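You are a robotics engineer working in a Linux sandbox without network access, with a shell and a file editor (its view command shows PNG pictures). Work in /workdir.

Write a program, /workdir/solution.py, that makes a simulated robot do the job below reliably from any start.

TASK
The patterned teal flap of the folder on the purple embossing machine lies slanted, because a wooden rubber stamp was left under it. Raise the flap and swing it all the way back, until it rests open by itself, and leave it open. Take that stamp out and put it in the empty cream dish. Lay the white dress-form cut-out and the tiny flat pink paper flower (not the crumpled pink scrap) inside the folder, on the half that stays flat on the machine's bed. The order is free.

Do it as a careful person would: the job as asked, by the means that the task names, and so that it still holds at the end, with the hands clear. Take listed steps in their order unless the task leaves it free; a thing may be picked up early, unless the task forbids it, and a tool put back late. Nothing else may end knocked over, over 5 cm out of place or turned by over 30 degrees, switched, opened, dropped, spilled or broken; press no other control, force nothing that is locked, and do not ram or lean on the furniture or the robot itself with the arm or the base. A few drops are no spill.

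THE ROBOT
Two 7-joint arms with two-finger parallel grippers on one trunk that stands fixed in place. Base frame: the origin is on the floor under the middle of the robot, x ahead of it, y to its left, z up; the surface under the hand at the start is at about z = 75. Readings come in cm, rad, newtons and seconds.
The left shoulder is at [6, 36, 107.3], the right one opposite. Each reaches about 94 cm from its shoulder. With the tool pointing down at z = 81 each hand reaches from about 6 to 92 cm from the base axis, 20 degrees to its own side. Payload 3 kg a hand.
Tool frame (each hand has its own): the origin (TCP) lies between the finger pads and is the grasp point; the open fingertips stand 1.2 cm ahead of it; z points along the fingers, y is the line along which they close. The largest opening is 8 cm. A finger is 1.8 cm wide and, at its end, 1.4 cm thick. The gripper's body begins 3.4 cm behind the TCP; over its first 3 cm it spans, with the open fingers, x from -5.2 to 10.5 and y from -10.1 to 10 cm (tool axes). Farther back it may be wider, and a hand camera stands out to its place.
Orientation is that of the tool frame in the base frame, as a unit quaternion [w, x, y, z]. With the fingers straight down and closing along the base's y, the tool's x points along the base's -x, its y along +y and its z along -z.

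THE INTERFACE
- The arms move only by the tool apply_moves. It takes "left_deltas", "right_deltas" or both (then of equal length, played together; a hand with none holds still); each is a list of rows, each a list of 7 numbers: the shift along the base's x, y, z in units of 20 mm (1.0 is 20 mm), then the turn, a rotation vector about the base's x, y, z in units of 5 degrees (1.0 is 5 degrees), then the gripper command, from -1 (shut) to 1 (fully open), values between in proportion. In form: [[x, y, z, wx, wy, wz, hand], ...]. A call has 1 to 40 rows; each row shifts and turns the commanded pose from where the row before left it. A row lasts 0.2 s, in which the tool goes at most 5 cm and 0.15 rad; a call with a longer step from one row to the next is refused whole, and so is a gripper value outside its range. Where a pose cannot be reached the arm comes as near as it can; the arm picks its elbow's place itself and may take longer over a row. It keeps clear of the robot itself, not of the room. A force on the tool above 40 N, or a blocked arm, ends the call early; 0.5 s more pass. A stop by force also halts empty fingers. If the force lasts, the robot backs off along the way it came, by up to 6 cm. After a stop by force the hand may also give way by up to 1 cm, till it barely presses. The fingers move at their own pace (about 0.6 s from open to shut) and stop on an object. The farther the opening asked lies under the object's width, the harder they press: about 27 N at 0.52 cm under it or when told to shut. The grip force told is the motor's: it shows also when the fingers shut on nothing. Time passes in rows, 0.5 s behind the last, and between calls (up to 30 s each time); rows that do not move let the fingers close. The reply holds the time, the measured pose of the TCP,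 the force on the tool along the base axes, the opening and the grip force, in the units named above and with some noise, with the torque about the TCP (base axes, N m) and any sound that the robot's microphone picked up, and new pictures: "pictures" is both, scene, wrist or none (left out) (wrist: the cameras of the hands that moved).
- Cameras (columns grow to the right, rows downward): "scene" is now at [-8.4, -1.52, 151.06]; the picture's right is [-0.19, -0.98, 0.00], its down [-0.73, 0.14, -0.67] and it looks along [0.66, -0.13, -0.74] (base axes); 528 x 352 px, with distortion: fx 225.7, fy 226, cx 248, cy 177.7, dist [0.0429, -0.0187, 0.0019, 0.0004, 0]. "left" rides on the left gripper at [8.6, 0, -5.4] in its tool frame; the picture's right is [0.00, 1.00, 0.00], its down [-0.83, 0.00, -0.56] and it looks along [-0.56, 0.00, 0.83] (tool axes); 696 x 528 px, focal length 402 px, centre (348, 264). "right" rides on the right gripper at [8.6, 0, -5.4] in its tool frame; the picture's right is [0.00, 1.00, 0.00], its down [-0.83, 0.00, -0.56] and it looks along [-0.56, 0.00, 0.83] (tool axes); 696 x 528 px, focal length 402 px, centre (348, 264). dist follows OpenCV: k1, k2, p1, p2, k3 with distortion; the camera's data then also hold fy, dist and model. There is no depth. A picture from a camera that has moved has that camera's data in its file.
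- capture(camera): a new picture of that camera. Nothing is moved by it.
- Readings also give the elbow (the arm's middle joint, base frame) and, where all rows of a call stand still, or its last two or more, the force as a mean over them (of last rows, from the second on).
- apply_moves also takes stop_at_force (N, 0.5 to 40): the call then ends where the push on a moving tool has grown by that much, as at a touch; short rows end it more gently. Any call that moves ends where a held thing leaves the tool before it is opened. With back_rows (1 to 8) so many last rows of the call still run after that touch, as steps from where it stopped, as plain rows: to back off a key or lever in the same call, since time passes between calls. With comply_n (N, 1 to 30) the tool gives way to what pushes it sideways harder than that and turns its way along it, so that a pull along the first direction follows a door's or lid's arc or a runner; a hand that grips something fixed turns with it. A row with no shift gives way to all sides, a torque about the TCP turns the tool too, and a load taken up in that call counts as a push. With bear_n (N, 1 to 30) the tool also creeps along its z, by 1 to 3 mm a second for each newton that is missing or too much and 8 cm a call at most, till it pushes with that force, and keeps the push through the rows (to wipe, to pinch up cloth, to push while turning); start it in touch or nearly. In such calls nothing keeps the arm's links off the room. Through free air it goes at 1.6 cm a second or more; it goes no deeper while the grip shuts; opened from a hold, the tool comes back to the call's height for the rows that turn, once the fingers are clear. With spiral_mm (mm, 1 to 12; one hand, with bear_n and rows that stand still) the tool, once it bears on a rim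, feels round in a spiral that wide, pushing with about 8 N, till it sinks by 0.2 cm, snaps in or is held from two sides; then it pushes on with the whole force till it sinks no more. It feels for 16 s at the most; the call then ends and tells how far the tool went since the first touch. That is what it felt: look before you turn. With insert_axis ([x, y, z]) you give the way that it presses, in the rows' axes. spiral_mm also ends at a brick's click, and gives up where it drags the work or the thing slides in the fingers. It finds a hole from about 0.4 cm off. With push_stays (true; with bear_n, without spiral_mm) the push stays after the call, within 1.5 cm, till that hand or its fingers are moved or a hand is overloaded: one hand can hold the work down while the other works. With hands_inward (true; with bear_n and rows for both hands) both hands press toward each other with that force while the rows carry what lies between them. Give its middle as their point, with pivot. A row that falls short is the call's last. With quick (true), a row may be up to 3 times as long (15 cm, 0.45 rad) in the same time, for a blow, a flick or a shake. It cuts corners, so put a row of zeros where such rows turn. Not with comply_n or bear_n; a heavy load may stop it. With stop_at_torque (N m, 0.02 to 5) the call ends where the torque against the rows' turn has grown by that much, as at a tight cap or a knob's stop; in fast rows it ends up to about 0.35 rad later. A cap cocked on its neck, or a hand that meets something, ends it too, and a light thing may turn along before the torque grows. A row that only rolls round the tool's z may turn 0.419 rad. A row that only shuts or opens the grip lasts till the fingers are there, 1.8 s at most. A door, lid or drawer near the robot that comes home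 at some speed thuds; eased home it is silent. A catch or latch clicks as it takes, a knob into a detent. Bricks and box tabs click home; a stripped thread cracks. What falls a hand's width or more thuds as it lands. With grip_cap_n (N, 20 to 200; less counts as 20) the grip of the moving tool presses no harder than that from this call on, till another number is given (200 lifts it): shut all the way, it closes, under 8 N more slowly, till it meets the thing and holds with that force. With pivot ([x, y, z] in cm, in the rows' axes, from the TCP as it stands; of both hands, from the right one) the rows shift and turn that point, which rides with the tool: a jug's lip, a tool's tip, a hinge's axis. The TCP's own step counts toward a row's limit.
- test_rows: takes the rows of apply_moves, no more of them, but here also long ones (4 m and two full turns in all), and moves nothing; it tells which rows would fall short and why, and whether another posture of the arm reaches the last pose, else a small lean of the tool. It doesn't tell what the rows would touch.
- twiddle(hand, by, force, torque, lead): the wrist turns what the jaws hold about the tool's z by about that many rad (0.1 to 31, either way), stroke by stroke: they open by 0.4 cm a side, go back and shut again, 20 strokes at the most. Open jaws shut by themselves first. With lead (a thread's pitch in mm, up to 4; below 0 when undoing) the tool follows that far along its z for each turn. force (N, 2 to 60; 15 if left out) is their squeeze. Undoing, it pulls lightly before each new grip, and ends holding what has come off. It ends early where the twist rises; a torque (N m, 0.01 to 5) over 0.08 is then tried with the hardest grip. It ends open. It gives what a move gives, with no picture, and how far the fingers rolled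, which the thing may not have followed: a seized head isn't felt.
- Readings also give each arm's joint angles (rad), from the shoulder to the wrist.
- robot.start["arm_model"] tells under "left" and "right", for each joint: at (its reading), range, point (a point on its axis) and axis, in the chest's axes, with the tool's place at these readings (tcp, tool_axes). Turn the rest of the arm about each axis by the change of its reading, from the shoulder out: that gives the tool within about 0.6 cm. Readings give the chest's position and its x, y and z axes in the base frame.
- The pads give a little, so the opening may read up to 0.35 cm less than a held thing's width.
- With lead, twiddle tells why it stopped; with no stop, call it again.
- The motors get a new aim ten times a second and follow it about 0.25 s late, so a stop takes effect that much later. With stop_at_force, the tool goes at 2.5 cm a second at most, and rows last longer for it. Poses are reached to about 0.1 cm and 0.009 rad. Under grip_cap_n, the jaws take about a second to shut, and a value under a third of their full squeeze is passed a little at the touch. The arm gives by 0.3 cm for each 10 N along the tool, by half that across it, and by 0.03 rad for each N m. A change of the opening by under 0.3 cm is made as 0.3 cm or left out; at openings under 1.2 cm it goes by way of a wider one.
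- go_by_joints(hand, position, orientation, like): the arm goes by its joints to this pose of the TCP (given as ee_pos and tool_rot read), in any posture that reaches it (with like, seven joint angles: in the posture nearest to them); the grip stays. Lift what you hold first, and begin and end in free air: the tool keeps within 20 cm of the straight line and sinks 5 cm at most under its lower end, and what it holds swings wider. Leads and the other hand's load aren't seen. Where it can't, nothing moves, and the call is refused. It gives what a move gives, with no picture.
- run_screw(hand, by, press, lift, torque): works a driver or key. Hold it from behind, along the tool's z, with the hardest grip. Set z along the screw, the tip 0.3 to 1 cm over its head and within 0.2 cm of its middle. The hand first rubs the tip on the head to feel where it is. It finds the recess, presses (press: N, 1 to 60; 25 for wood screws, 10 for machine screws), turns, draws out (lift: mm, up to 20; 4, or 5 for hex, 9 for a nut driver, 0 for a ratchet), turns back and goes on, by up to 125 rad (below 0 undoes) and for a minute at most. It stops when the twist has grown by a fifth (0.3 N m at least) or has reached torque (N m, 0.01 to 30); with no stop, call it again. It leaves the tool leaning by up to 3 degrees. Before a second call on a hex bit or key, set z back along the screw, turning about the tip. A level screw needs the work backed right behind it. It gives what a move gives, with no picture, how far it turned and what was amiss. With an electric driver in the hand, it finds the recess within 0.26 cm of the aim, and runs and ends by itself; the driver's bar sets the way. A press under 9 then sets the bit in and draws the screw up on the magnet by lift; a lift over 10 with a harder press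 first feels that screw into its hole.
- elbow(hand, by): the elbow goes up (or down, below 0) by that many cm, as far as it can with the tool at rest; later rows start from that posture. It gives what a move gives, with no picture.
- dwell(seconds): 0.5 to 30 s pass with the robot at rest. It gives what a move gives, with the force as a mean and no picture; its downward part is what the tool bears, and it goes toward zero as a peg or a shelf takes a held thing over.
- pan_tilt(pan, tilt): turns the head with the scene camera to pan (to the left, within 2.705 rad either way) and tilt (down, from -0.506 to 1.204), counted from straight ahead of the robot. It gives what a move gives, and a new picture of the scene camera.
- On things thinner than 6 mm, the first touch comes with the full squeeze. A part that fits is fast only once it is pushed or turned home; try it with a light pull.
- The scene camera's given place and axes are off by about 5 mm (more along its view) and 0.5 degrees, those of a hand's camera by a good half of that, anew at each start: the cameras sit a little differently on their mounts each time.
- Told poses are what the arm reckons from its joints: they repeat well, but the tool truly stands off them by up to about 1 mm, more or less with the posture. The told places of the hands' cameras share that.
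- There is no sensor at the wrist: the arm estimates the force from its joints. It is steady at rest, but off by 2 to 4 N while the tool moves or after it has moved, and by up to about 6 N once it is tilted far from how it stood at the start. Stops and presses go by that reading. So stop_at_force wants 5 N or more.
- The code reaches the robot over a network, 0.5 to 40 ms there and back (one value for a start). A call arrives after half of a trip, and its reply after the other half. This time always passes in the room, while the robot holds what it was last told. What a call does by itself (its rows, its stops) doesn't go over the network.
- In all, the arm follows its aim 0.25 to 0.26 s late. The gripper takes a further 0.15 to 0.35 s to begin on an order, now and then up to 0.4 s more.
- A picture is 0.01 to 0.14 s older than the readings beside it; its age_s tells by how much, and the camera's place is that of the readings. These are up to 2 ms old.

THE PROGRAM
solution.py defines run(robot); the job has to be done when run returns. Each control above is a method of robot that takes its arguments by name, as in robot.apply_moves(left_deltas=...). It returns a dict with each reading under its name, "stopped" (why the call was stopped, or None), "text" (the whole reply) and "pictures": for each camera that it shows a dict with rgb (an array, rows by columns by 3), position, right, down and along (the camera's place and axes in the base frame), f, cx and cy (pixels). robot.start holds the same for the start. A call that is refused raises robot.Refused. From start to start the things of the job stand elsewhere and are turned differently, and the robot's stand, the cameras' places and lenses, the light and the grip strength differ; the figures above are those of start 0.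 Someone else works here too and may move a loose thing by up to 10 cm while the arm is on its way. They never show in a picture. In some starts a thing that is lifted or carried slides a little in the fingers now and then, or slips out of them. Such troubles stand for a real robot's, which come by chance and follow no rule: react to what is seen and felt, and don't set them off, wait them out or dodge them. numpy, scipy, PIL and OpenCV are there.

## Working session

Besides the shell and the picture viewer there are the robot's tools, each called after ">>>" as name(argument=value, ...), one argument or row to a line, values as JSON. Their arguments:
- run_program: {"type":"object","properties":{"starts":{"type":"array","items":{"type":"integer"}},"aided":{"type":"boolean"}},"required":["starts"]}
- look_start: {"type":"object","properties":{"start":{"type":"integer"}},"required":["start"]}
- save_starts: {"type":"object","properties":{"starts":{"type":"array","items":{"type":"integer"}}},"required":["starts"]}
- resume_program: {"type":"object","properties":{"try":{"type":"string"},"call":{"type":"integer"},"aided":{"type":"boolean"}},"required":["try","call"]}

Start 0 reads:
time: 0.0
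left_ee_pos: [53.45, 21.56, 111.86]
left_tool_rot: [0.0, 0.002, 1.0, 0.0]
left_contact_force: [0.0, 0.0, 0.0]
left_moment: [0.0, 0.0, 0.0]
left_grip_width: 8.0
left_grasp_force: 0.1
left_joint angles: [0.178, -0.188, 0.11, 2.157, 0.023, 1.173, 0.274]
left_elbow: [7.9, 34.71, 139.9]
right_ee_pos: [52.84, -24.32, 113.73]
right_tool_rot: [0.0, 0.0, 1.0, 0.0]
right_contact_force: [0.0, 0.0, 0.0]
right_moment: [0.0, 0.0, 0.0]
right_grip_width: 8.0
right_grasp_force: 0.1
right_joint angles: [0.103, -0.239, 0.131, 2.161, 0.033, 1.218, 0.218]
right_elbow: [6.3, -34.92, 139.89]
chest position: [0.01, -0.0, 107.3]
chest axes: [[1.0, -0.0002, 0.0], [0.0002, 1.0, 0.0], [0.0, 0.0, 1.0]]
head pan, tilt: [-0.188, 0.833]
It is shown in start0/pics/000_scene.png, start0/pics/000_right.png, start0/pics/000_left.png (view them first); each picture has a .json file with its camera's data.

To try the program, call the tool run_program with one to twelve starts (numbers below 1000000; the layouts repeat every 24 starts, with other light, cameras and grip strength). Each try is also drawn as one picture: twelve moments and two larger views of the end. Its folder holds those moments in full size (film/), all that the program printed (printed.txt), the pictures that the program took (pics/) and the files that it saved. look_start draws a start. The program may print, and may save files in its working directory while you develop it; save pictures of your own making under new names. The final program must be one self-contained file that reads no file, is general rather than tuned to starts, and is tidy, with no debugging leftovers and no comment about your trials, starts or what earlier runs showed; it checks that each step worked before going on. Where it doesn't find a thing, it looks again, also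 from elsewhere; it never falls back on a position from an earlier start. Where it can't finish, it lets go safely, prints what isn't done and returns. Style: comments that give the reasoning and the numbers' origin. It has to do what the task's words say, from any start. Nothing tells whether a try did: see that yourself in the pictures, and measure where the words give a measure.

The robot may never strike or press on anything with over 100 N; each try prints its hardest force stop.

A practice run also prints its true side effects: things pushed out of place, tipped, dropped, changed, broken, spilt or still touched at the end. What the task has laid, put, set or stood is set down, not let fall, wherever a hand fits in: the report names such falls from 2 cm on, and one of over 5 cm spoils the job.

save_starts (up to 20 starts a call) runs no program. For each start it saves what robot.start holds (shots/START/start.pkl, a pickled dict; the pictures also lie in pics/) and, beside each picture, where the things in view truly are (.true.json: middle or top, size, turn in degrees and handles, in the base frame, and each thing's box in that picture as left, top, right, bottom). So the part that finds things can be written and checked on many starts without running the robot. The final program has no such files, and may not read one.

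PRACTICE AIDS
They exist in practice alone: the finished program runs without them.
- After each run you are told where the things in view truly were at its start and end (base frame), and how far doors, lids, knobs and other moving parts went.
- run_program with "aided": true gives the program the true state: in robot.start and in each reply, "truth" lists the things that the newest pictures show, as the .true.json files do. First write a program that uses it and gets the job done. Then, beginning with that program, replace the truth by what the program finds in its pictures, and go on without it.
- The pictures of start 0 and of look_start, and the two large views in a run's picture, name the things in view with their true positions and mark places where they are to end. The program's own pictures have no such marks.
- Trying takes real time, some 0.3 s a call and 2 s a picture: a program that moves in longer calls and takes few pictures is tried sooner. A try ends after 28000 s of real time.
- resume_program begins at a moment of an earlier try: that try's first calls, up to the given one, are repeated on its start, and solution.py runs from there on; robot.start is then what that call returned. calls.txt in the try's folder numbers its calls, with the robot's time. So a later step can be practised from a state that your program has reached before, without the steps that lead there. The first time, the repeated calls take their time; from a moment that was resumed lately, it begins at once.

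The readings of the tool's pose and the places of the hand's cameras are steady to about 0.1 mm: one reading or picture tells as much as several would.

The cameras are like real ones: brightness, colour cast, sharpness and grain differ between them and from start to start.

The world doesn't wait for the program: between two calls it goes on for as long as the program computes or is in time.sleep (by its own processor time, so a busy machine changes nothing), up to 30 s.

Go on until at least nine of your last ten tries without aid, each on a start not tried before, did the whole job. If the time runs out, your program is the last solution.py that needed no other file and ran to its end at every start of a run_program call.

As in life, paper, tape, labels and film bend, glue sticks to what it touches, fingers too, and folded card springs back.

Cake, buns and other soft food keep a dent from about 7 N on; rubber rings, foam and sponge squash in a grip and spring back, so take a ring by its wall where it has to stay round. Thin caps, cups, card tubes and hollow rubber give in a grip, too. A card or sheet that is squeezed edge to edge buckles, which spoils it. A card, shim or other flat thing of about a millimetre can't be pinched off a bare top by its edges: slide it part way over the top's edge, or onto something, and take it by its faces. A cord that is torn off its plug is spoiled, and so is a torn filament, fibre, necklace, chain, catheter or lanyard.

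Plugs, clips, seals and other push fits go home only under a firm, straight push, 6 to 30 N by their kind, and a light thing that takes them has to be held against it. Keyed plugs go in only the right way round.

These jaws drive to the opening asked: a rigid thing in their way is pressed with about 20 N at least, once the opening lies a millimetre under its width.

```bash
cd /workdir; ls -laR . | head -50; cat start0/pics/*.json; nproc; python3 -c "import cv2, numpy, scipy; print(cv2.__version__, numpy.__version__, scipy.__version__)"
```

```text
.:
total 16
drwxr-xr-x  4 agent agent 4096 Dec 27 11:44 .
drwxr-xr-x 22 root  root  4096 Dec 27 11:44 ..
drwxr-xr-x  2 agent agent 4096 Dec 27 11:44 pics
drwxr-xr-x  3 agent agent 4096 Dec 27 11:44 start0

./pics:
total 8
drwxr-xr-x 2 agent agent 4096 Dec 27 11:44 .
drwxr-xr-x 4 agent agent 4096 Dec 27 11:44 ..

./start0:
total 12
drwxr-xr-x 3 agent agent 4096 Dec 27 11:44 .
drwxr-xr-x 4 agent agent 4096 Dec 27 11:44 ..
drwxr-xr-x 2 agent agent 4096 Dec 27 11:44 pics

./start0/pics:
total 1224
drwxr-xr-x 2 agent agent   4096 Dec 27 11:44 .
drwxr-xr-x 3 agent agent   4096 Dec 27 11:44 ..
-rw-r--r-- 1 agent agent    195 Jan  1  1970 000_left.json
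-rw-r--r-- 1 agent agent 458843 Jan  1  1970 000_left.png
-rw-r--r-- 1 agent agent    194 Jan  1  1970 000_right.json
-rw-r--r-- 1 agent agent 493229 Jan  1  1970 000_right.png
-rw-r--r-- 1 agent agent    274 Jan  1  1970 000_scene.json
-rw-r--r-- 1 agent agent 272668 Jan  1  1970 000_scene.png
{"position": [44.84, 21.53, 117.16], "right": [0.0032, 1.0, -0.0004], "down": [0.8271, -0.0024, 0.5621], "along": [0.5621, -0.0022, -0.8271], "f": 402.2, "cx": 348.0, "cy": 264.0, "age_s": 0.125}{"position": [44.17, -24.3, 119.03], "right": [0.0002, 1.0, -0.0006], "down": [0.8266, 0.0001, 0.5628], "along": [0.5628, -0.0005, -0.8266], "f": 402.2, "cx": 348.0, "cy": 264.0, "age_s": 0.131}{"position": [-8.4, -1.52, 151.06], "right": [-0.1877, -0.9822, 0.0], "down": [-0.7266, 0.1389, -0.6729], "along": [0.6609, -0.1263, -0.7398], "f": 225.7, "cx": 248.0, "cy": 177.7, "fy": 226.0, "dist": [0.0429, -0.0187, 0.0019, 0.0004, 0], "model": "radial", "age_s": 0.123}2
4.12.0 2.3.5 1.16.1
```

View /workdir/start0/pics/000_scene.png

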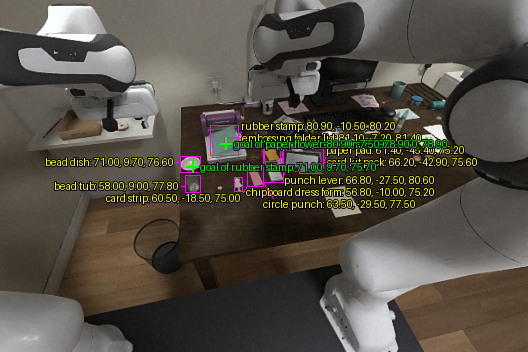

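View /workdir/start0/pics/000_right.png

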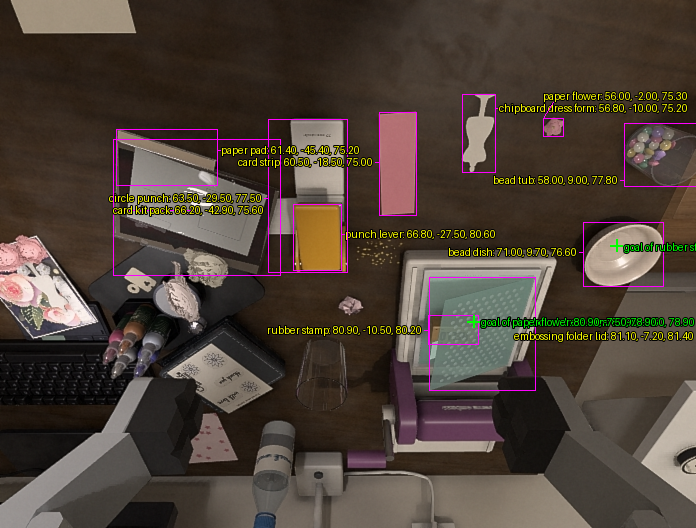

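View /workdir/start0/pics/000_left.png

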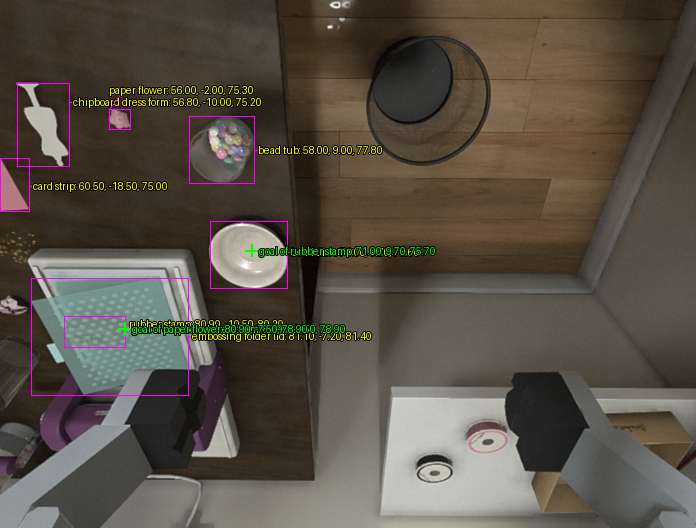

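>>> save_starts(
  starts=[0,1,2,3,4,5,6,7,8,9,10,11],
)

```text
shots/0: start.pkl, pics/000_scene.true.json, pics/000_right.true.json, pics/000_left.true.json
shots/1: start.pkl, pics/000_scene.true.json, pics/000_right.true.json, pics/000_left.true.json
shots/2: start.pkl, pics/000_scene.true.json, pics/000_right.true.json, pics/000_left.true.json
shots/3: start.pkl, pics/000_scene.true.json, pics/000_right.true.json, pics/000_left.true.json
shots/4: start.pkl, pics/000_scene.true.json, pics/000_right.true.json, pics/000_left.true.json
shots/5: start.pkl, pics/000_scene.true.json, pics/000_right.true.json, pics/000_left.true.json
shots/6: start.pkl, pics/000_scene.true.json, pics/000_right.true.json, pics/000_left.true.json
shots/7: start.pkl, pics/000_scene.true.json, pics/000_right.true.json, pics/000_left.true.json
shots/8: start.pkl, pics/000_scene.true.json, pics/000_right.true.json, pics/000_left.true.json
shots/9: start.pkl, pics/000_scene.true.json, pics/000_right.true.json, pics/000_left.true.json
shots/10: start.pkl, pics/000_scene.true.json, pics/000_right.true.json, pics/000_left.true.json
shots/11: start.pkl, pics/000_scene.true.json, pics/000_right.true.json, pics/000_left.true.json
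```

```bash
cd /workdir; ls -R shots/0; cat shots/0/pics/000_right.true.json; echo; python3 -c "
import pickle
s=pickle.load(open('shots/0/start.pkl','rb'))
for k,v in s.items():
    if k=='pictures':
        for c,p in v.items(): print(c,{a:(b if a!='rgb' else b.shape) for a,b in p.items()})
    else: print(k,repr(v))
"
```

```text
shots/0:
pics
start.pkl

shots/0/pics:
000_left.json
000_left.png
000_left.true.json
000_right.json
000_right.png
000_right.true.json
000_scene.json
000_scene.png
000_scene.true.json
{"time_s": 0.0, "things": [{"name": "embossing folder lid", "centre": [81.1, -7.2, 81.4], "handles": [[81.1, -13.7, 83.8]], "moves": "turns", "axis": [-1.0, 0.0, 0.0], "pivot": [81.1, -0.9, 79.0], "now": 20.5, "shut_open": [0.0, 150.0], "box": [429, 277, 535, 390]}, {"name": "rubber stamp", "centre": [80.9, -10.5, 80.2], "size": [5.8, 3.2, 2.6], "yaw": -90.0, "tilt": 0, "foot_top_z": [78.9, 81.5], "box": [428, 315, 478, 344]}, {"name": "dish", "top": [71.0, 9.7, 75.7], "size": [4.7, 4.7], "yaw": -19.0}, {"name": "chipboard dress form", "centre": [56.8, -10.0, 75.2], "size": [2.9, 8.4, 0.3], "yaw": -90.0, "tilt": 0, "foot_top_z": [75.0, 75.3], "box": [462, 94, 495, 172]}, {"name": "embossing folder", "top": [80.9, -7.5, 78.9], "size": [12.0, 14.8], "yaw": -90.0}, {"name": "paper flower", "centre": [56.0, -2.0, 75.3], "size": [2.0, 1.9, 0.5], "yaw": -90.0, "tilt": 0, "foot_top_z": [75.0, 75.5], "box": [543, 118, 563, 136]}, {"name": "punch lever", "centre": [66.8, -27.5, 80.6], "handles": [[63.5, -27.5, 81.9]], "moves": "turns", "axis": [0.0, -1.0, 0.0], "pivot": [71.0, -27.5, 79.0], "now": -0.0, "shut_open": [0.0, 20.0], "box": [293, 204, 341, 270]}, {"name": "bead tub", "centre": [58.0, 9.0, 77.8], "size": [5.2, 5.1, 5.5], "yaw": -90.0, "tilt": 0, "foot_top_z":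 [75.0, 80.5], "box": [624, 123, 696, 186]}, {"name": "circle punch", "centre": [63.5, -29.5, 77.5], "size": [10.1, 17.0, 5.1], "yaw": -90.0, "tilt": 0, "foot_top_z": [75.0, 80.1], "box": [268, 119, 347, 272]}, {"name": "card strip", "centre": [60.5, -18.5, 75.0], "size": [4.0, 12.0, 0.0], "yaw": -86.0, "tilt": 0, "foot_top_z": [75.0, 75.0], "box": [379, 112, 416, 215]}, {"name": "bead dish", "centre": [71.0, 9.7, 76.6], "size": [9.0, 8.8, 3.1], "yaw": -19.0, "tilt": 0, "foot_top_z": [75.0, 78.1], "box": [583, 222, 663, 286]}, {"name": "card kit pack", "centre": [66.2, -42.9, 75.6], "size": [18.5, 13.0, 0.3], "yaw": -110.0, "tilt": 0, "foot_top_z": [75.5, 75.8], "box": [113, 139, 280, 275]}, {"name": "paper pad", "centre": [61.4, -45.4, 75.2], "size": [10.5, 7.5, 0.5], "yaw": -110.0, "tilt": 0, "foot_top_z": [75.0, 75.5], "box": [116, 129, 217, 185]}]}
stopped None
text 'time: 0.0\nleft_ee_pos: [53.45, 21.56, 111.86]\nleft_tool_rot: [0.0, 0.002, 1.0, 0.0]\nleft_contact_force: [0.0, 0.0, 0.0]\nleft_moment: [0.0, 0.0, 0.0]\nleft_grip_width: 8.0\nleft_grasp_force: 0.1\nleft_joint angles: [0.178, -0.188, 0.11, 2.157, 0.023, 1.173, 0.274]\nleft_elbow: [7.9, 34.71, 139.9]\nright_ee_pos: [52.84, -24.32, 113.73]\nright_tool_rot: [0.0, 0.0, 1.0, 0.0]\nright_contact_force: [0.0, 0.0, 0.0]\nright_moment: [0.0, 0.0, 0.0]\nright_grip_width: 8.0\nright_grasp_force: 0.1\nright_joint angles: [0.103, -0.239, 0.131, 2.161, 0.033, 1.218, 0.218]\nright_elbow: [6.3, -34.92, 139.89]\nchest position: [0.01, -0.0, 107.3]\nchest axes: [[1.0, -0.0002, 0.0], [0.0002, 1.0, 0.0], [0.0, 0.0, 1.0]]\nhead pan, tilt: [-0.188, 0.833]'
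time 0.0
left_ee_pos [53.45, 21.56, 111.86]
left_tool_rot [0.0, 0.002, 1.0, 0.0]
left_contact_force [0.0, 0.0, 0.0]
left_moment [0.0, 0.0, 0.0]
left_grip_width 8.0
left_grasp_force 0.1
left_joint angles [0.178, -0.188, 0.11, 2.157, 0.023, 1.173, 0.274]
left_elbow [7.9, 34.71, 139.9]
right_ee_pos [52.84, -24.32, 113.73]
right_tool_rot [0.0, 0.0, 1.0, 0.0]
right_contact_force [0.0, 0.0, 0.0]
right_moment [0.0, 0.0, 0.0]
right_grip_width 8.0
right_grasp_force 0.1
right_joint angles [0.103, -0.239, 0.131, 2.161, 0.033, 1.218, 0.218]
right_elbow [6.3, -34.92, 139.89]
chest position [0.01, -0.0, 107.3]
chest axes [[1.0, -0.0002, 0.0], [0.0002, 1.0, 0.0], [0.0, 0.0, 1.0]]
head pan, tilt [-0.188, 0.833]
scene {'position': array([ -8.4 ,  -1.52, 151.06]), 'right': array([-0.1877, -0.9822,  0.    ]), 'down': array([-0.7266,  0.1389, -0.6729]), 'along': array([ 0.6609, -0.1263, -0.7398]), 'f': 225.7, 'cx': 248.0, 'cy': 177.7, 'fy': 226.0, 'dist': array([ 0.0429, -0.0187,  0.0019,  0.0004,  0.    ]), 'model': 'radial', 'age_s': 0.123, 'rgb': (352, 528, 3)}
right {'position': array([ 44.17, -24.3 , 119.03]), 'right': array([ 2.e-04,  1.e+00, -6.e-04]), 'down': array([8.266e-01, 1.000e-04, 5.628e-01]), 'along': array([ 5.628e-01, -5.000e-04, -8.266e-01]), 'f': 402.2, 'cx': 348.0, 'cy': 264.0, 'age_s': 0.131, 'rgb': (528, 696, 3)}
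left {'position': array([ 44.84,  21.53, 117.16]), 'right': array([ 3.2e-03,  1.0e+00, -4.0e-04]), 'down': array([ 0.8271, -0.0024,  0.5621]), 'along': array([ 0.5621, -0.0022, -0.8271]), 'f': 402.2, 'cx': 348.0, 'cy': 264.0, 'age_s': 0.125, 'rgb': (528, 696, 3)}
arm_model {'left': {'at': [0.17767, -0.18902, 0.1103, 2.15775, 0.02304, 1.17199, 0.27419], 'range': [[-2.86234, 2.86234], [-1.72788, 1.72788], [-2.86234, 2.86234], [0.10472, 3.03687], [-2.86234, 2.86234], [-0.57596, 3.12414], [-3.64774, 2.07694]], 'point': [[6.0, 36.0, 0.0], [6.0, 36.0, 0.0], [0.16, 37.05, 31.04], [7.92, 34.73, 32.58], [44.99, 23.99, 25.26], [44.99, 23.99, 25.26], [53.45, 21.58, 14.56]], 'axis': [[0.0, 0.0, -1.0], [0.1768, 0.9843, 0.0], [0.1849, -0.0332, -0.9822], [0.282, 0.9592, 0.0207], [-0.8863, 0.2522, 0.3885], [0.2735, 0.9619, -0.0005], [0.0004, 0.0004, 1.0]], 'slides': [False, False, False, False, False, False, False], 'tcp': [53.44, 21.58, 4.56], 'tool_axes': [[-1.0, 0.0029, 0.0004], [0.0029, 1.0, -0.0004], [-0.0004, -0.0004, -1.0]]}, 'right': {'at': [0.1028, -0.23928, 0.13055, 2.16019, 0.03264, 1.21911, 0.21817], 'range': [[-2.86234, 2.86234], [-1.72788, 1.72788], [-2.86234, 2.86234], [0.10472, 3.03687], [-2.86234, 2.86234], [-0.57596, 3.12414], [-3.64774, 2.07694]], 'point': [[6.0, -36.0, 0.0], [6.0, -36.0, 0.0], [-1.45, -36.77, 30.7], [6.34, -34.89, 32.64], [44.25, -26.2, 27.15], [44.25, -26.2, 27.15], [52.84, -24.3, 16.44]], 'axis': [[0.0, 0.0, 1.0], [-0.1026, 0.9947, 0.0], [-0.2358, -0.0243, 0.9715], [-0.2275, 0.9733, -0.0308], [0.9165, 0.2033, -0.3446], [-0.2166, 0.9763, -0.0002], [-0.0001, -0.0003, -1.0]], 'slides': [False, False, False, False, False, False, False], 'tcp': [52.84, -24.3, 6.44], 'tool_axes': [[-1.0, -0.0002, 0.0001], [-0.0002, 1.0, -0.0003], [-0.0001, -0.0003, -1.0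]]}}
```

>>> save_starts(
  starts=[12,13,14,15,16,17,18,19,20,21,22,23],
)

```text
shots/12: start.pkl, pics/000_scene.true.json, pics/000_right.true.json, pics/000_left.true.json
shots/13: start.pkl, pics/000_scene.true.json, pics/000_right.true.json, pics/000_left.true.json
shots/14: start.pkl, pics/000_scene.true.json, pics/000_right.true.json, pics/000_left.true.json
shots/15: start.pkl, pics/000_scene.true.json, pics/000_right.true.json, pics/000_left.true.json
shots/16: start.pkl, pics/000_scene.true.json, pics/000_right.true.json, pics/000_left.true.json
shots/17: start.pkl, pics/000_scene.true.json, pics/000_right.true.json, pics/000_left.true.json
shots/18: start.pkl, pics/000_scene.true.json, pics/000_right.true.json, pics/000_left.true.json
shots/19: start.pkl, pics/000_scene.true.json, pics/000_right.true.json, pics/000_left.true.json
shots/20: start.pkl, pics/000_scene.true.json, pics/000_right.true.json, pics/000_left.true.json
shots/21: start.pkl, pics/000_scene.true.json, pics/000_right.true.json, pics/000_left.true.json
shots/22: start.pkl, pics/000_scene.true.json, pics/000_right.true.json, pics/000_left.true.json
shots/23: start.pkl, pics/000_scene.true.json, pics/000_right.true.json, pics/000_left.true.json
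```

```bash
cd /workdir; mkdir -p dev; cat > dev/truth.py <<'E'
import json,glob,pickle
def truth(s):
    d={}
    for c in ['scene','left','right']:
        for t in json.load(open(f'/workdir/shots/{s}/pics/000_{c}.true.json'))['things']:
            d.setdefault(t['name'],t)
    return d
if __name__=='__main__':
  for s in range(24):
    d=truth(s); st=pickle.load(open(f'/workdir/shots/{s}/start.pkl','rb'))
    l=d['embossing folder lid']; f=d['embossing folder']
    print(s,'lid',l['pivot'],l['axis'],l['handles'],l['now'],l['shut_open'],'fold',f['top'],f['size'],f['yaw'])
    print('    ',*[ (n[:12],d[n]['centre'],d[n]['size'],d[n]['yaw']) for n in ['rubber stamp','chipboard dress form','paper flower','bead dish'] if n in d])
    print('    ',st['left_ee_pos'],st['right_ee_pos'],st['chest position'], [n for n in d if n not in truth(0)])
E
python3 dev/truth.py
python3 - <<'E'
from PIL import Image
import pickle
for c in ['right','left']:
  for g in range(4):
    W=Image.new('RGB',(696*3,528*2))
    for i in range(6):
        s=pickle.load(open(f'/workdir/shots/{g*6+i}/start.pkl','rb'))
        W.paste(Image.fromarray(s['pictures'][c]['rgb']),(696*(i%3),528*(i//3)))
    W.save(f'/workdir/dev/m_{c}{g}.png')
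E
```

```text
0 lid [81.1, -0.9, 79.0] [-1.0, 0.0, 0.0] [[81.1, -13.7, 83.8]] 20.5 [0.0, 150.0] fold [80.9, -7.5, 78.9] [12.0, 14.8] -90.0
     ('rubber stamp', [80.9, -10.5, 80.2], [5.8, 3.2, 2.6], -90.0) ('chipboard dr', [56.8, -10.0, 75.2], [2.9, 8.4, 0.3], -90.0) ('paper flower', [56.0, -2.0, 75.3], [2.0, 1.9, 0.5], -90.0) ('bead dish', [71.0, 9.7, 76.6], [9.0, 8.8, 3.1], -19.0)
     [53.45, 21.56, 111.86] [52.84, -24.32, 113.73] [0.01, -0.0, 107.3] []
1 lid [76.1, 4.1, 79.0] [-1.0, 0.0, 0.0] [[76.1, -8.7, 83.8]] 20.5 [0.0, 150.0] fold [75.9, -2.5, 78.9] [12.0, 14.8] -90.0
     ('rubber stamp', [75.9, -5.5, 80.2], [5.8, 3.2, 2.6], -90.0) ('chipboard dr', [51.8, -5.0, 75.2], [2.9, 8.4, 0.3], -90.0) ('bead dish', [62.8, 16.0, 76.6], [9.0, 8.8, 3.1], -83.0)
     [63.45, 28.7, 111.46] [63.07, -28.4, 114.92] [0.0, -0.01, 107.31] ['pearl paint cap', 'embosser crank', 'blush rosette', 'cream rosette', 'powder jar lid']
2 lid [76.1, 4.1, 79.0] [-1.0, 0.0, 0.0] [[76.1, -8.7, 83.8]] 20.5 [0.0, 150.0] fold [75.9, -2.5, 78.9] [12.0, 14.8] -90.0
     ('rubber stamp', [75.9, -5.5, 80.2], [5.8, 3.2, 2.6], -90.0) ('chipboard dr', [51.8, -5.0, 75.2], [2.9, 8.4, 0.3], -90.0) ('paper flower', [51.0, 3.0, 75.3], [2.0, 1.9, 0.5], -90.0) ('bead dish', [63.4, 14.8, 76.6], [9.0, 8.8, 3.1], -167.0)
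     [53.29, 23.66, 109.87] [49.9, -24.58, 110.24] [-0.01, -0.02, 107.3] ['cream rosette', 'blush rosette', 'crumpled paper scrap']
3 lid [86.1, -5.9, 79.0] [-1.0, 0.0, 0.0] [[86.1, -18.7, 83.8]] 20.5 [0.0, 150.0] fold [85.9, -12.5, 78.9] [12.0, 14.8] -90.0
     ('rubber stamp', [85.9, -15.5, 80.2], [5.8, 3.2, 2.6], -90.0) ('chipboard dr', [61.8, -15.0, 75.2], [2.9, 8.4, 0.3], -90.0) ('paper flower', [61.0, -7.0, 75.3], [2.0, 1.9, 0.5], -90.0) ('bead dish', [78.1, 3.6, 76.6], [9.0, 8.8, 3.1], -176.0)
     [63.49, 15.07, 107.09] [46.83, -25.29, 112.99] [-0.0, 0.0, 107.29] []
4 lid [81.1, 9.1, 79.0] [-1.0, 0.0, 0.0] [[81.1, -3.7, 83.8]] 20.5 [0.0, 150.0] fold [80.9, 2.5, 78.9] [12.0, 14.8] -90.0
     ('rubber stamp', [80.9, -0.5, 80.2], [5.8, 3.2, 2.6], -90.0) ('chipboard dr', [56.8, 0.0, 75.2], [2.9, 8.4, 0.3], -90.0) ('paper flower', [56.0, 8.0, 75.3], [2.0, 1.9, 0.5], -90.0)
     [46.02, 24.37, 115.31] [65.74, -23.32, 108.67] [-0.0, -0.0, 107.31] ['punch ram', 'cream rosette', 'blush rosette', 'pearl paint cap', 'powder jar lid']
5 lid [81.1, -0.9, 79.0] [-1.0, 0.0, 0.0] [[81.1, -13.7, 83.8]] 20.5 [0.0, 150.0] fold [80.9, -7.5, 78.9] [12.0, 14.8] -90.0
     ('rubber stamp', [80.9, -10.5, 80.2], [5.8, 3.2, 2.6], -90.0) ('chipboard dr', [56.8, -10.0, 75.2], [2.9, 8.4, 0.3], -90.0) ('paper flower', [56.0, -2.0, 75.3], [2.0, 1.9, 0.5], -90.0) ('bead dish', [66.6, 8.8, 76.6], [9.0, 8.8, 3.1], -178.0)
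     [63.33, 28.94, 106.57] [62.12, -30.53, 114.7] [-0.02, 0.0, 107.3] ['cream rosette', 'blush rosette', 'embosser crank']
6 lid [76.1, 9.1, 79.0] [-1.0, 0.0, 0.0] [[76.1, -3.7, 83.8]] 20.5 [0.0, 150.0] fold [75.9, 2.5, 78.9] [12.0, 14.8] -90.0
     ('rubber stamp', [75.9, -0.5, 80.2], [5.8, 3.2, 2.6], -90.0) ('chipboard dr', [51.8, 0.0, 75.2], [2.9, 8.4, 0.3], -90.0) ('paper flower', [51.0, 8.0, 75.3], [2.0, 1.9, 0.5], -90.0) ('bead dish', [68.5, 20.2, 76.6], [9.0, 8.8, 3.1], 69.0)
     [47.49, 22.86, 109.41] [57.79, -19.01, 115.63] [0.0, -0.01, 107.33] ['embosser crank', 'cream rosette', 'blush rosette']
7 lid [81.1, -5.9, 79.0] [-1.0, 0.0, 0.0] [[81.1, -18.7, 83.8]] 20.5 [0.0, 150.0] fold [80.9, -12.5, 78.9] [12.0, 14.8] -90.0
     ('rubber stamp', [80.9, -15.5, 80.2], [5.8, 3.2, 2.6], -90.0) ('chipboard dr', [56.8, -15.0, 75.2], [2.9, 8.4, 0.3], -90.0) ('paper flower', [56.0, -7.0, 75.3], [2.0, 1.9, 0.5], -90.0) ('bead dish', [75.3, 3.6, 76.6], [9.0, 8.8, 3.1], 93.0)
     [63.36, 25.01, 112.72] [49.74, -24.66, 106.04] [0.01, -0.02, 107.3] ['crumpled paper scrap', 'embosser bed', 'cream rosette']
8 lid [81.1, 14.1, 79.0] [-1.0, 0.0, 0.0] [[81.1, 1.4, 83.8]] 20.5 [0.0, 150.0] fold [80.9, 7.5, 78.9] [12.0, 14.8] -90.0
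     ('rubber stamp', [80.9, 4.5, 80.2], [5.8, 3.2, 2.6], -90.0) ('chipboard dr', [56.8, 5.0, 75.2], [2.9, 8.4, 0.3], -90.0) ('paper flower', [56.0, 13.0, 75.3], [2.0, 1.9, 0.5], -90.0) ('bead dish', [65.3, 13.8, 76.6], [9.0, 8.8, 3.1], 173.0)
     [57.02, 31.97, 110.65] [54.81, -10.13, 114.0] [0.01, 0.01, 107.3] []
9 lid [81.1, 4.1, 79.0] [-1.0, 0.0, 0.0] [[81.1, -8.6, 83.8]] 20.5 [0.0, 150.0] fold [80.9, -2.5, 78.9] [12.0, 14.8] -90.0
     ('rubber stamp', [80.9, -5.5, 80.2], [5.8, 3.2, 2.6], -90.0) ('chipboard dr', [56.8, -5.0, 75.2], [2.9, 8.4, 0.3], -90.0) ('paper flower', [56.0, 3.0, 75.3], [2.0, 1.9, 0.5], -90.0) ('bead dish', [70.2, 15.0, 76.6], [9.0, 8.8, 3.1], 6.0)
     [52.63, 19.71, 114.19] [53.11, -20.79, 109.11] [0.0, -0.01, 107.29] ['cream rosette', 'crumpled paper scrap', 'card blank']
10 lid [76.1, 9.1, 79.0] [-1.0, 0.0, 0.0] [[76.1, -3.7, 83.8]] 20.5 [0.0, 150.0] fold [75.9, 2.5, 78.9] [12.0, 14.8] -90.0
     ('rubber stamp', [75.9, -0.5, 80.2], [5.8, 3.2, 2.6], -90.0) ('chipboard dr', [51.8, 0.0, 75.2], [2.9, 8.4, 0.3], -90.0) ('paper flower', [51.0, 8.0, 75.3], [2.0, 1.9, 0.5], -90.0) ('bead dish', [68.3, 19.9, 76.6], [9.0, 8.8, 3.1], 82.0)
     [58.92, 31.29, 111.59] [59.53, -25.24, 112.68] [-0.0, 0.01, 107.31] ['cream rosette', 'blush rosette', 'pearl paint cap']
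11 lid [81.1, 4.1, 79.0] [-1.0, 0.0, 0.0] [[81.1, -8.7, 83.8]] 20.5 [0.0, 150.0] fold [80.9, -2.5, 78.9] [12.0, 14.8] -90.0
     ('rubber stamp', [80.9, -5.5, 80.2], [5.8, 3.2, 2.6], -90.0) ('chipboard dr', [56.8, -5.0, 75.2], [2.9, 8.4, 0.3], -90.0) ('paper flower', [56.0, 3.0, 75.3], [2.0, 1.9, 0.5], -90.0) ('bead dish', [69.7, 15.5, 76.6], [9.0, 8.8, 3.1], 123.0)
     [62.11, 28.32, 115.45] [53.05, -18.84, 116.22] [0.02, -0.0, 107.3] []
12 lid [76.1, 4.1, 79.0] [-1.0, 0.0, 0.0] [[76.1, -8.6, 83.8]] 20.5 [0.0, 150.0] fold [75.9, -2.5, 78.9] [12.0, 14.8] -90.0
     ('rubber stamp', [75.9, -5.5, 80.2], [5.8, 3.2, 2.6], -90.0) ('chipboard dr', [51.8, -5.0, 75.2], [2.9, 8.4, 0.3], -90.0) ('paper flower', [51.0, 3.0, 75.3], [2.0, 1.9, 0.5], -90.0) ('bead dish', [66.3, 15.1, 76.6], [9.0, 8.8, 3.1], -125.0)
     [50.51, 27.59, 111.09] [46.68, -24.23, 107.86] [0.01, -0.01, 107.3] ['cream rosette', 'card blank', 'blush rosette']
13 lid [76.1, -0.9, 79.0] [-1.0, 0.0, 0.0] [[76.1, -13.7, 83.8]] 20.5 [0.0, 150.0] fold [75.9, -7.5, 78.9] [12.0, 14.8] -90.0
     ('rubber stamp', [75.9, -10.5, 80.2], [5.8, 3.2, 2.6], -90.0) ('chipboard dr', [51.8, -10.0, 75.2], [2.9, 8.4, 0.3], -90.0) ('paper flower', [51.0, -2.0, 75.3], [2.0, 1.9, 0.5], -90.0) ('bead dish', [65.2, 10.0, 76.6], [9.0, 8.8, 3.1], -82.0)
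     [53.77, 18.49, 112.88] [51.15, -29.82, 110.34] [0.01, -0.02, 107.3] ['cream rosette', 'blush rosette', 'crumpled paper scrap']
14 lid [81.1, 4.1, 79.0] [-1.0, 0.0, 0.0] [[81.1, -8.7, 83.8]] 20.5 [0.0, 150.0] fold [80.9, -2.5, 78.9] [12.0, 14.8] -90.0
     ('rubber stamp', [80.9, -5.5, 80.2], [5.8, 3.2, 2.6], -90.0) ('chipboard dr', [56.8, -5.0, 75.2], [2.9, 8.4, 0.3], -90.0) ('paper flower', [56.0, 3.0, 75.3], [2.0, 1.9, 0.5], -90.0)
     [58.71, 33.13, 114.03] [54.35, -28.13, 106.53] [0.01, 0.01, 107.28] ['cream rosette', 'blush rosette', 'card blank', 'powder jar lid', 'embossing powder jar']
15 lid [76.1, 4.1, 79.0] [-1.0, 0.0, 0.0] [[76.1, -8.7, 83.8]] 20.5 [0.0, 150.0] fold [75.9, -2.5, 78.9] [12.0, 14.8] -90.0
     ('rubber stamp', [75.9, -5.5, 80.2], [5.8, 3.2, 2.6], -90.0) ('chipboard dr', [51.8, -5.0, 75.2], [2.9, 8.4, 0.3], -90.0) ('paper flower', [51.0, 3.0, 75.3], [2.0, 1.9, 0.5], -90.0) ('bead dish', [66.5, 15.8, 76.6], [9.0, 8.8, 3.1], 176.0)
     [50.94, 17.51, 106.34] [63.39, -18.6, 112.84] [-0.0, 0.02, 107.3] ['embosser crank', 'crumpled paper scrap', 'embosser bed', 'rinse glass', 'cream rosette']
16 lid [86.1, -0.9, 79.0] [-1.0, 0.0, 0.0] [[86.1, -13.6, 83.8]] 20.5 [0.0, 150.0] fold [85.9, -7.5, 78.9] [12.0, 14.8] -90.0
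     ('rubber stamp', [85.9, -10.5, 80.2], [5.8, 3.2, 2.6], -90.0) ('chipboard dr', [61.8, -10.0, 75.2], [2.9, 8.4, 0.3], -90.0) ('paper flower', [61.0, -2.0, 75.3], [2.0, 1.9, 0.5], -90.0) ('bead dish', [73.3, 9.7, 76.6], [9.0, 8.8, 3.1], 179.0)
     [61.17, 18.51, 105.8] [56.43, -29.58, 111.56] [0.01, 0.0, 107.3] ['card blank', 'cream rosette', 'blush rosette']
17 lid [81.1, 4.1, 79.0] [-1.0, 0.0, 0.0] [[81.1, -8.7, 83.8]] 20.5 [0.0, 150.0] fold [80.9, -2.5, 78.9] [12.0, 14.8] -90.0
     ('rubber stamp', [80.9, -5.5, 80.2], [5.8, 3.2, 2.6], -90.0) ('chipboard dr', [56.8, -5.0, 75.2], [2.9, 8.4, 0.3], -90.0) ('paper flower', [56.0, 3.0, 75.3], [2.0, 1.9, 0.5], -90.0) ('bead dish', [73.8, 14.5, 76.6], [9.0, 8.8, 3.1], -164.0)
     [49.01, 17.4, 112.28] [49.99, -17.84, 109.89] [0.01, 0.0, 107.31] ['punch ram']
18 lid [86.1, -0.9, 79.0] [-1.0, 0.0, 0.0] [[86.1, -13.7, 83.8]] 20.5 [0.0, 150.0] fold [85.9, -7.5, 78.9] [12.0, 14.8] -90.0
     ('rubber stamp', [85.9, -10.5, 80.2], [5.8, 3.2, 2.6], -90.0) ('chipboard dr', [61.8, -10.0, 75.2], [2.9, 8.4, 0.3], -90.0) ('paper flower', [61.0, -2.0, 75.3], [2.0, 1.9, 0.5], -90.0) ('bead dish', [73.5, 8.9, 76.6], [9.0, 8.8, 3.1], -88.0)
     [63.46, 18.63, 112.29] [50.72, -30.39, 110.5] [0.02, -0.01, 107.28] ['card blank']
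19 lid [81.1, -0.9, 79.0] [-1.0, 0.0, 0.0] [[81.1, -13.7, 83.8]] 20.5 [0.0, 150.0] fold [80.9, -7.5, 78.9] [12.0, 14.8] -90.0
     ('rubber stamp', [80.9, -10.5, 80.2], [5.8, 3.2, 2.6], -90.0) ('chipboard dr', [56.8, -10.0, 75.2], [2.9, 8.4, 0.3], -90.0) ('paper flower', [56.0, -2.0, 75.3], [2.0, 1.9, 0.5], -90.0) ('bead dish', [64.4, -2.0, 76.6], [9.0, 8.8, 3.1], -20.0)
     [53.43, 19.58, 109.37] [48.72, -24.95, 113.42] [-0.01, 0.01, 107.31] []
20 lid [76.1, 9.1, 79.0] [-1.0, 0.0, 0.0] [[76.1, -3.7, 83.8]] 20.5 [0.0, 150.0] fold [75.9, 2.5, 78.9] [12.0, 14.8] -90.0
     ('rubber stamp', [75.9, -0.5, 80.2], [5.8, 3.2, 2.6], -90.0) ('chipboard dr', [51.8, 0.0, 75.2], [2.9, 8.4, 0.3], -90.0) ('paper flower', [51.0, 8.0, 75.3], [2.0, 1.9, 0.5], -90.0) ('bead dish', [66.8, 19.9, 76.6], [9.0, 8.8, 3.1], -88.0)
     [55.36, 32.46, 105.83] [50.08, -19.73, 112.41] [0.01, -0.01, 107.31] ['cream rosette', 'blush rosette', 'crumpled paper scrap']
21 lid [76.1, 4.1, 79.0] [-1.0, 0.0, 0.0] [[76.1, -8.6, 83.8]] 20.5 [0.0, 150.0] fold [75.9, -2.5, 78.9] [12.0, 14.8] -90.0
     ('rubber stamp', [75.9, -5.5, 80.2], [5.8, 3.2, 2.6], -90.0) ('chipboard dr', [51.8, -5.0, 75.2], [2.9, 8.4, 0.3], -90.0) ('paper flower', [51.0, 3.0, 75.3], [2.0, 1.9, 0.5], -90.0)
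     [52.61, 28.62, 112.72] [54.4, -26.12, 108.54] [-0.01, -0.0, 107.3] ['cream rosette', 'blush rosette', 'powder jar lid', 'crumpled paper scrap']
22 lid [76.1, -0.9, 79.0] [-1.0, 0.0, 0.0] [[76.1, -13.7, 83.8]] 20.5 [0.0, 150.0] fold [75.9, -7.5, 78.9] [12.0, 14.8] -90.0
     ('rubber stamp', [75.9, -10.5, 80.2], [5.8, 3.2, 2.6], -90.0) ('chipboard dr', [51.8, -10.0, 75.2], [2.9, 8.4, 0.3], -90.0) ('paper flower', [51.0, -2.0, 75.3], [2.0, 1.9, 0.5], -90.0)
     [52.17, 12.52, 113.52] [61.06, -31.54, 106.56] [0.01, 0.0, 107.3] ['cream rosette', 'blush rosette', 'crumpled paper scrap', 'powder jar lid', 'pearl paint cap']
23 lid [76.1, 4.1, 79.0] [-1.0, 0.0, 0.0] [[76.1, -8.7, 83.8]] 20.5 [0.0, 150.0] fold [75.9, -2.5, 78.9] [12.0, 14.8] -90.0
     ('rubber stamp', [75.9, -5.5, 80.2], [5.8, 3.2, 2.6], -90.0) ('chipboard dr', [51.8, -5.0, 75.2], [2.9, 8.4, 0.3], -90.0) ('paper flower', [51.0, 3.0, 75.3], [2.0, 1.9, 0.5], -90.0) ('bead dish', [60.3, 4.1, 76.6], [9.0, 8.8, 3.1], 90.0)
     [45.57, 23.88, 112.08] [50.78, -20.1, 110.69] [-0.0, 0.03, 107.28] ['cream rosette', 'crumpled paper scrap', 'blush rosette']
```

View /workdir/dev/m_right0.png

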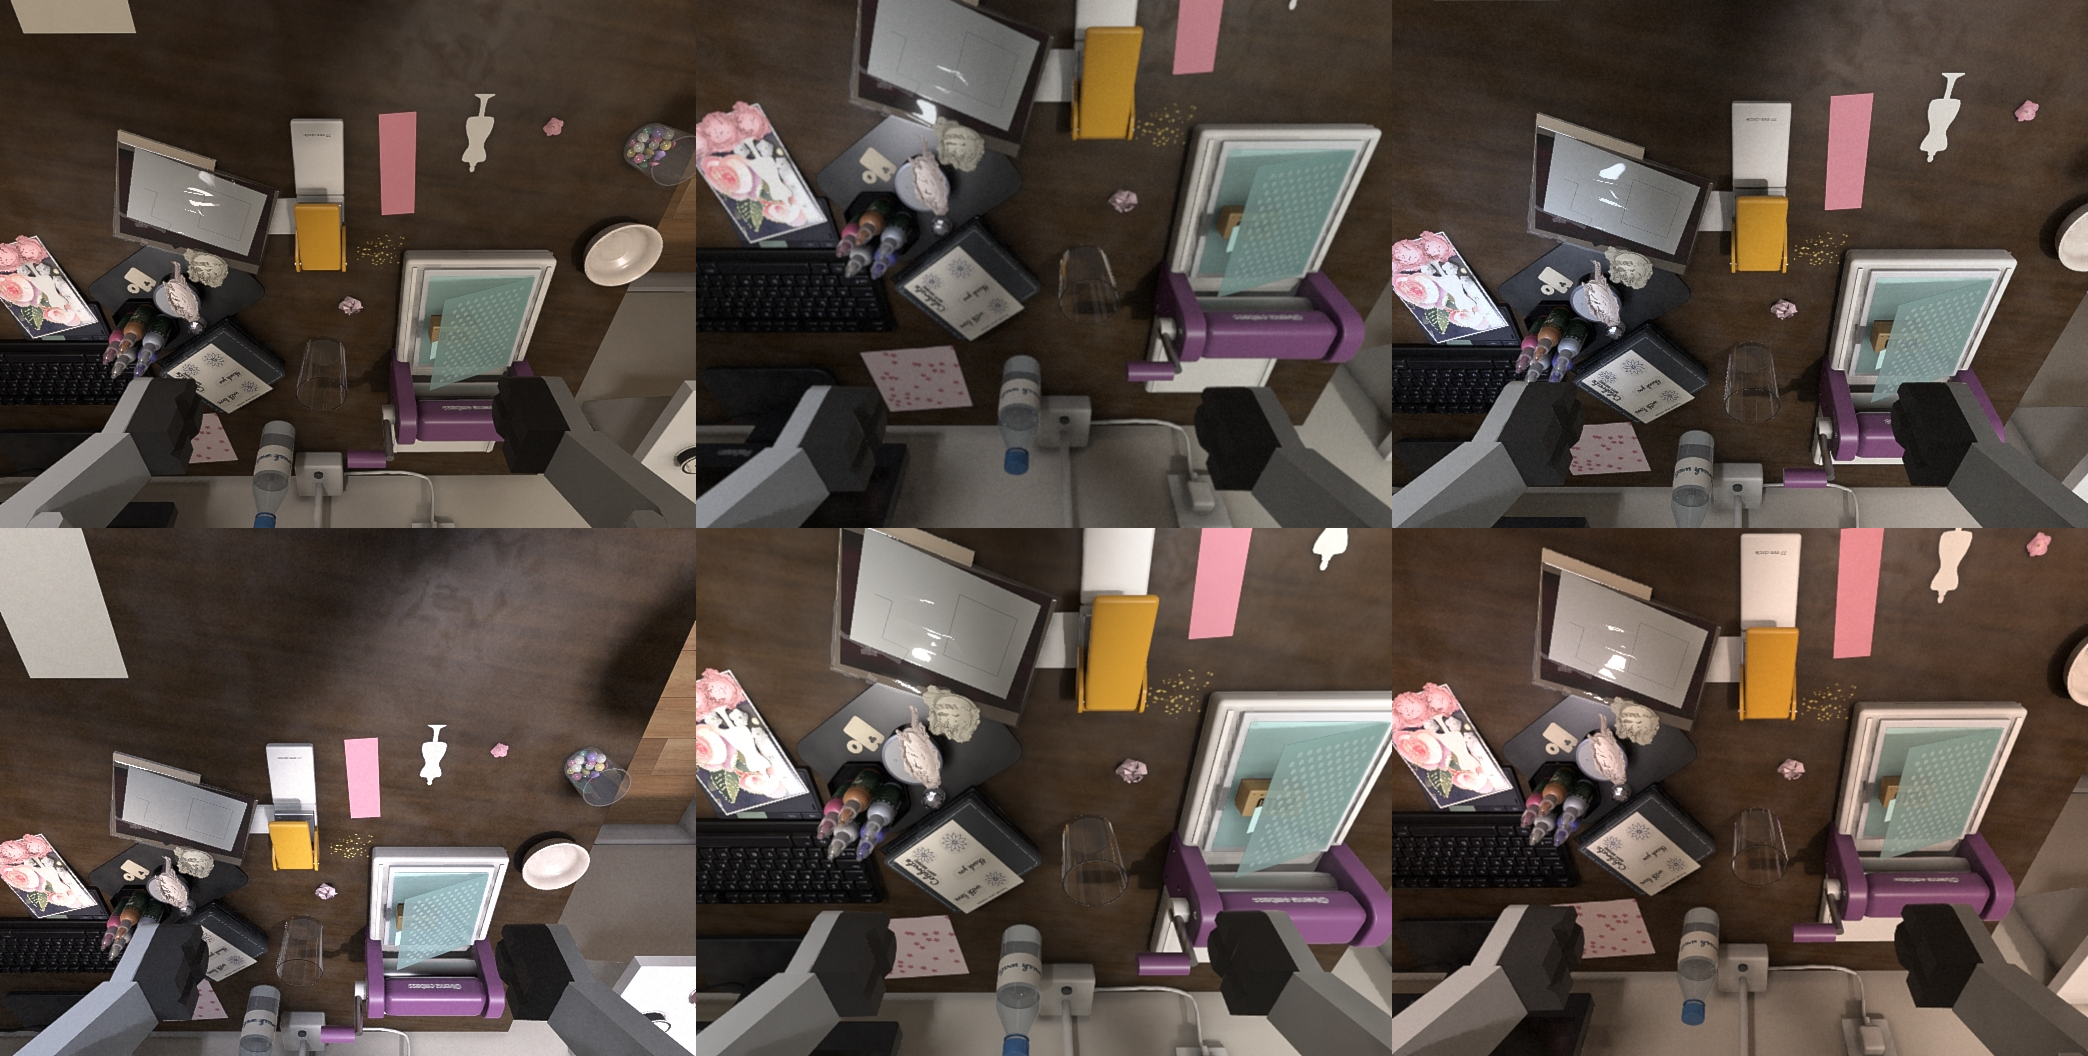

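```bash
cd /workdir; python3 - <<'E'
from PIL import Image
import pickle
W=Image.new('RGB',(500*4,380*3))
for i,k in enumerate([1,3,4,7,8,14,17,19,21,22,23,16]):
    s=pickle.load(open(f'/workdir/shots/{k}/start.pkl','rb'))
    W.paste(Image.fromarray(s['pictures']['left']['rgb']).resize((500,380)),(500*(i%4),380*(i//4)))
W.save('dev/a.png')
W=Image.new('RGB',(528*2*2,352*2))
for i,k in enumerate([7,19]):
    s=pickle.load(open(f'/workdir/shots/{k}/start.pkl','rb'))
    W.paste(Image.fromarray(s['pictures']['scene']['rgb']).resize((1056,704),Image.LANCZOS),(1056*i,0))
W.save('dev/b.png')
E
```

```text
(no output)
```

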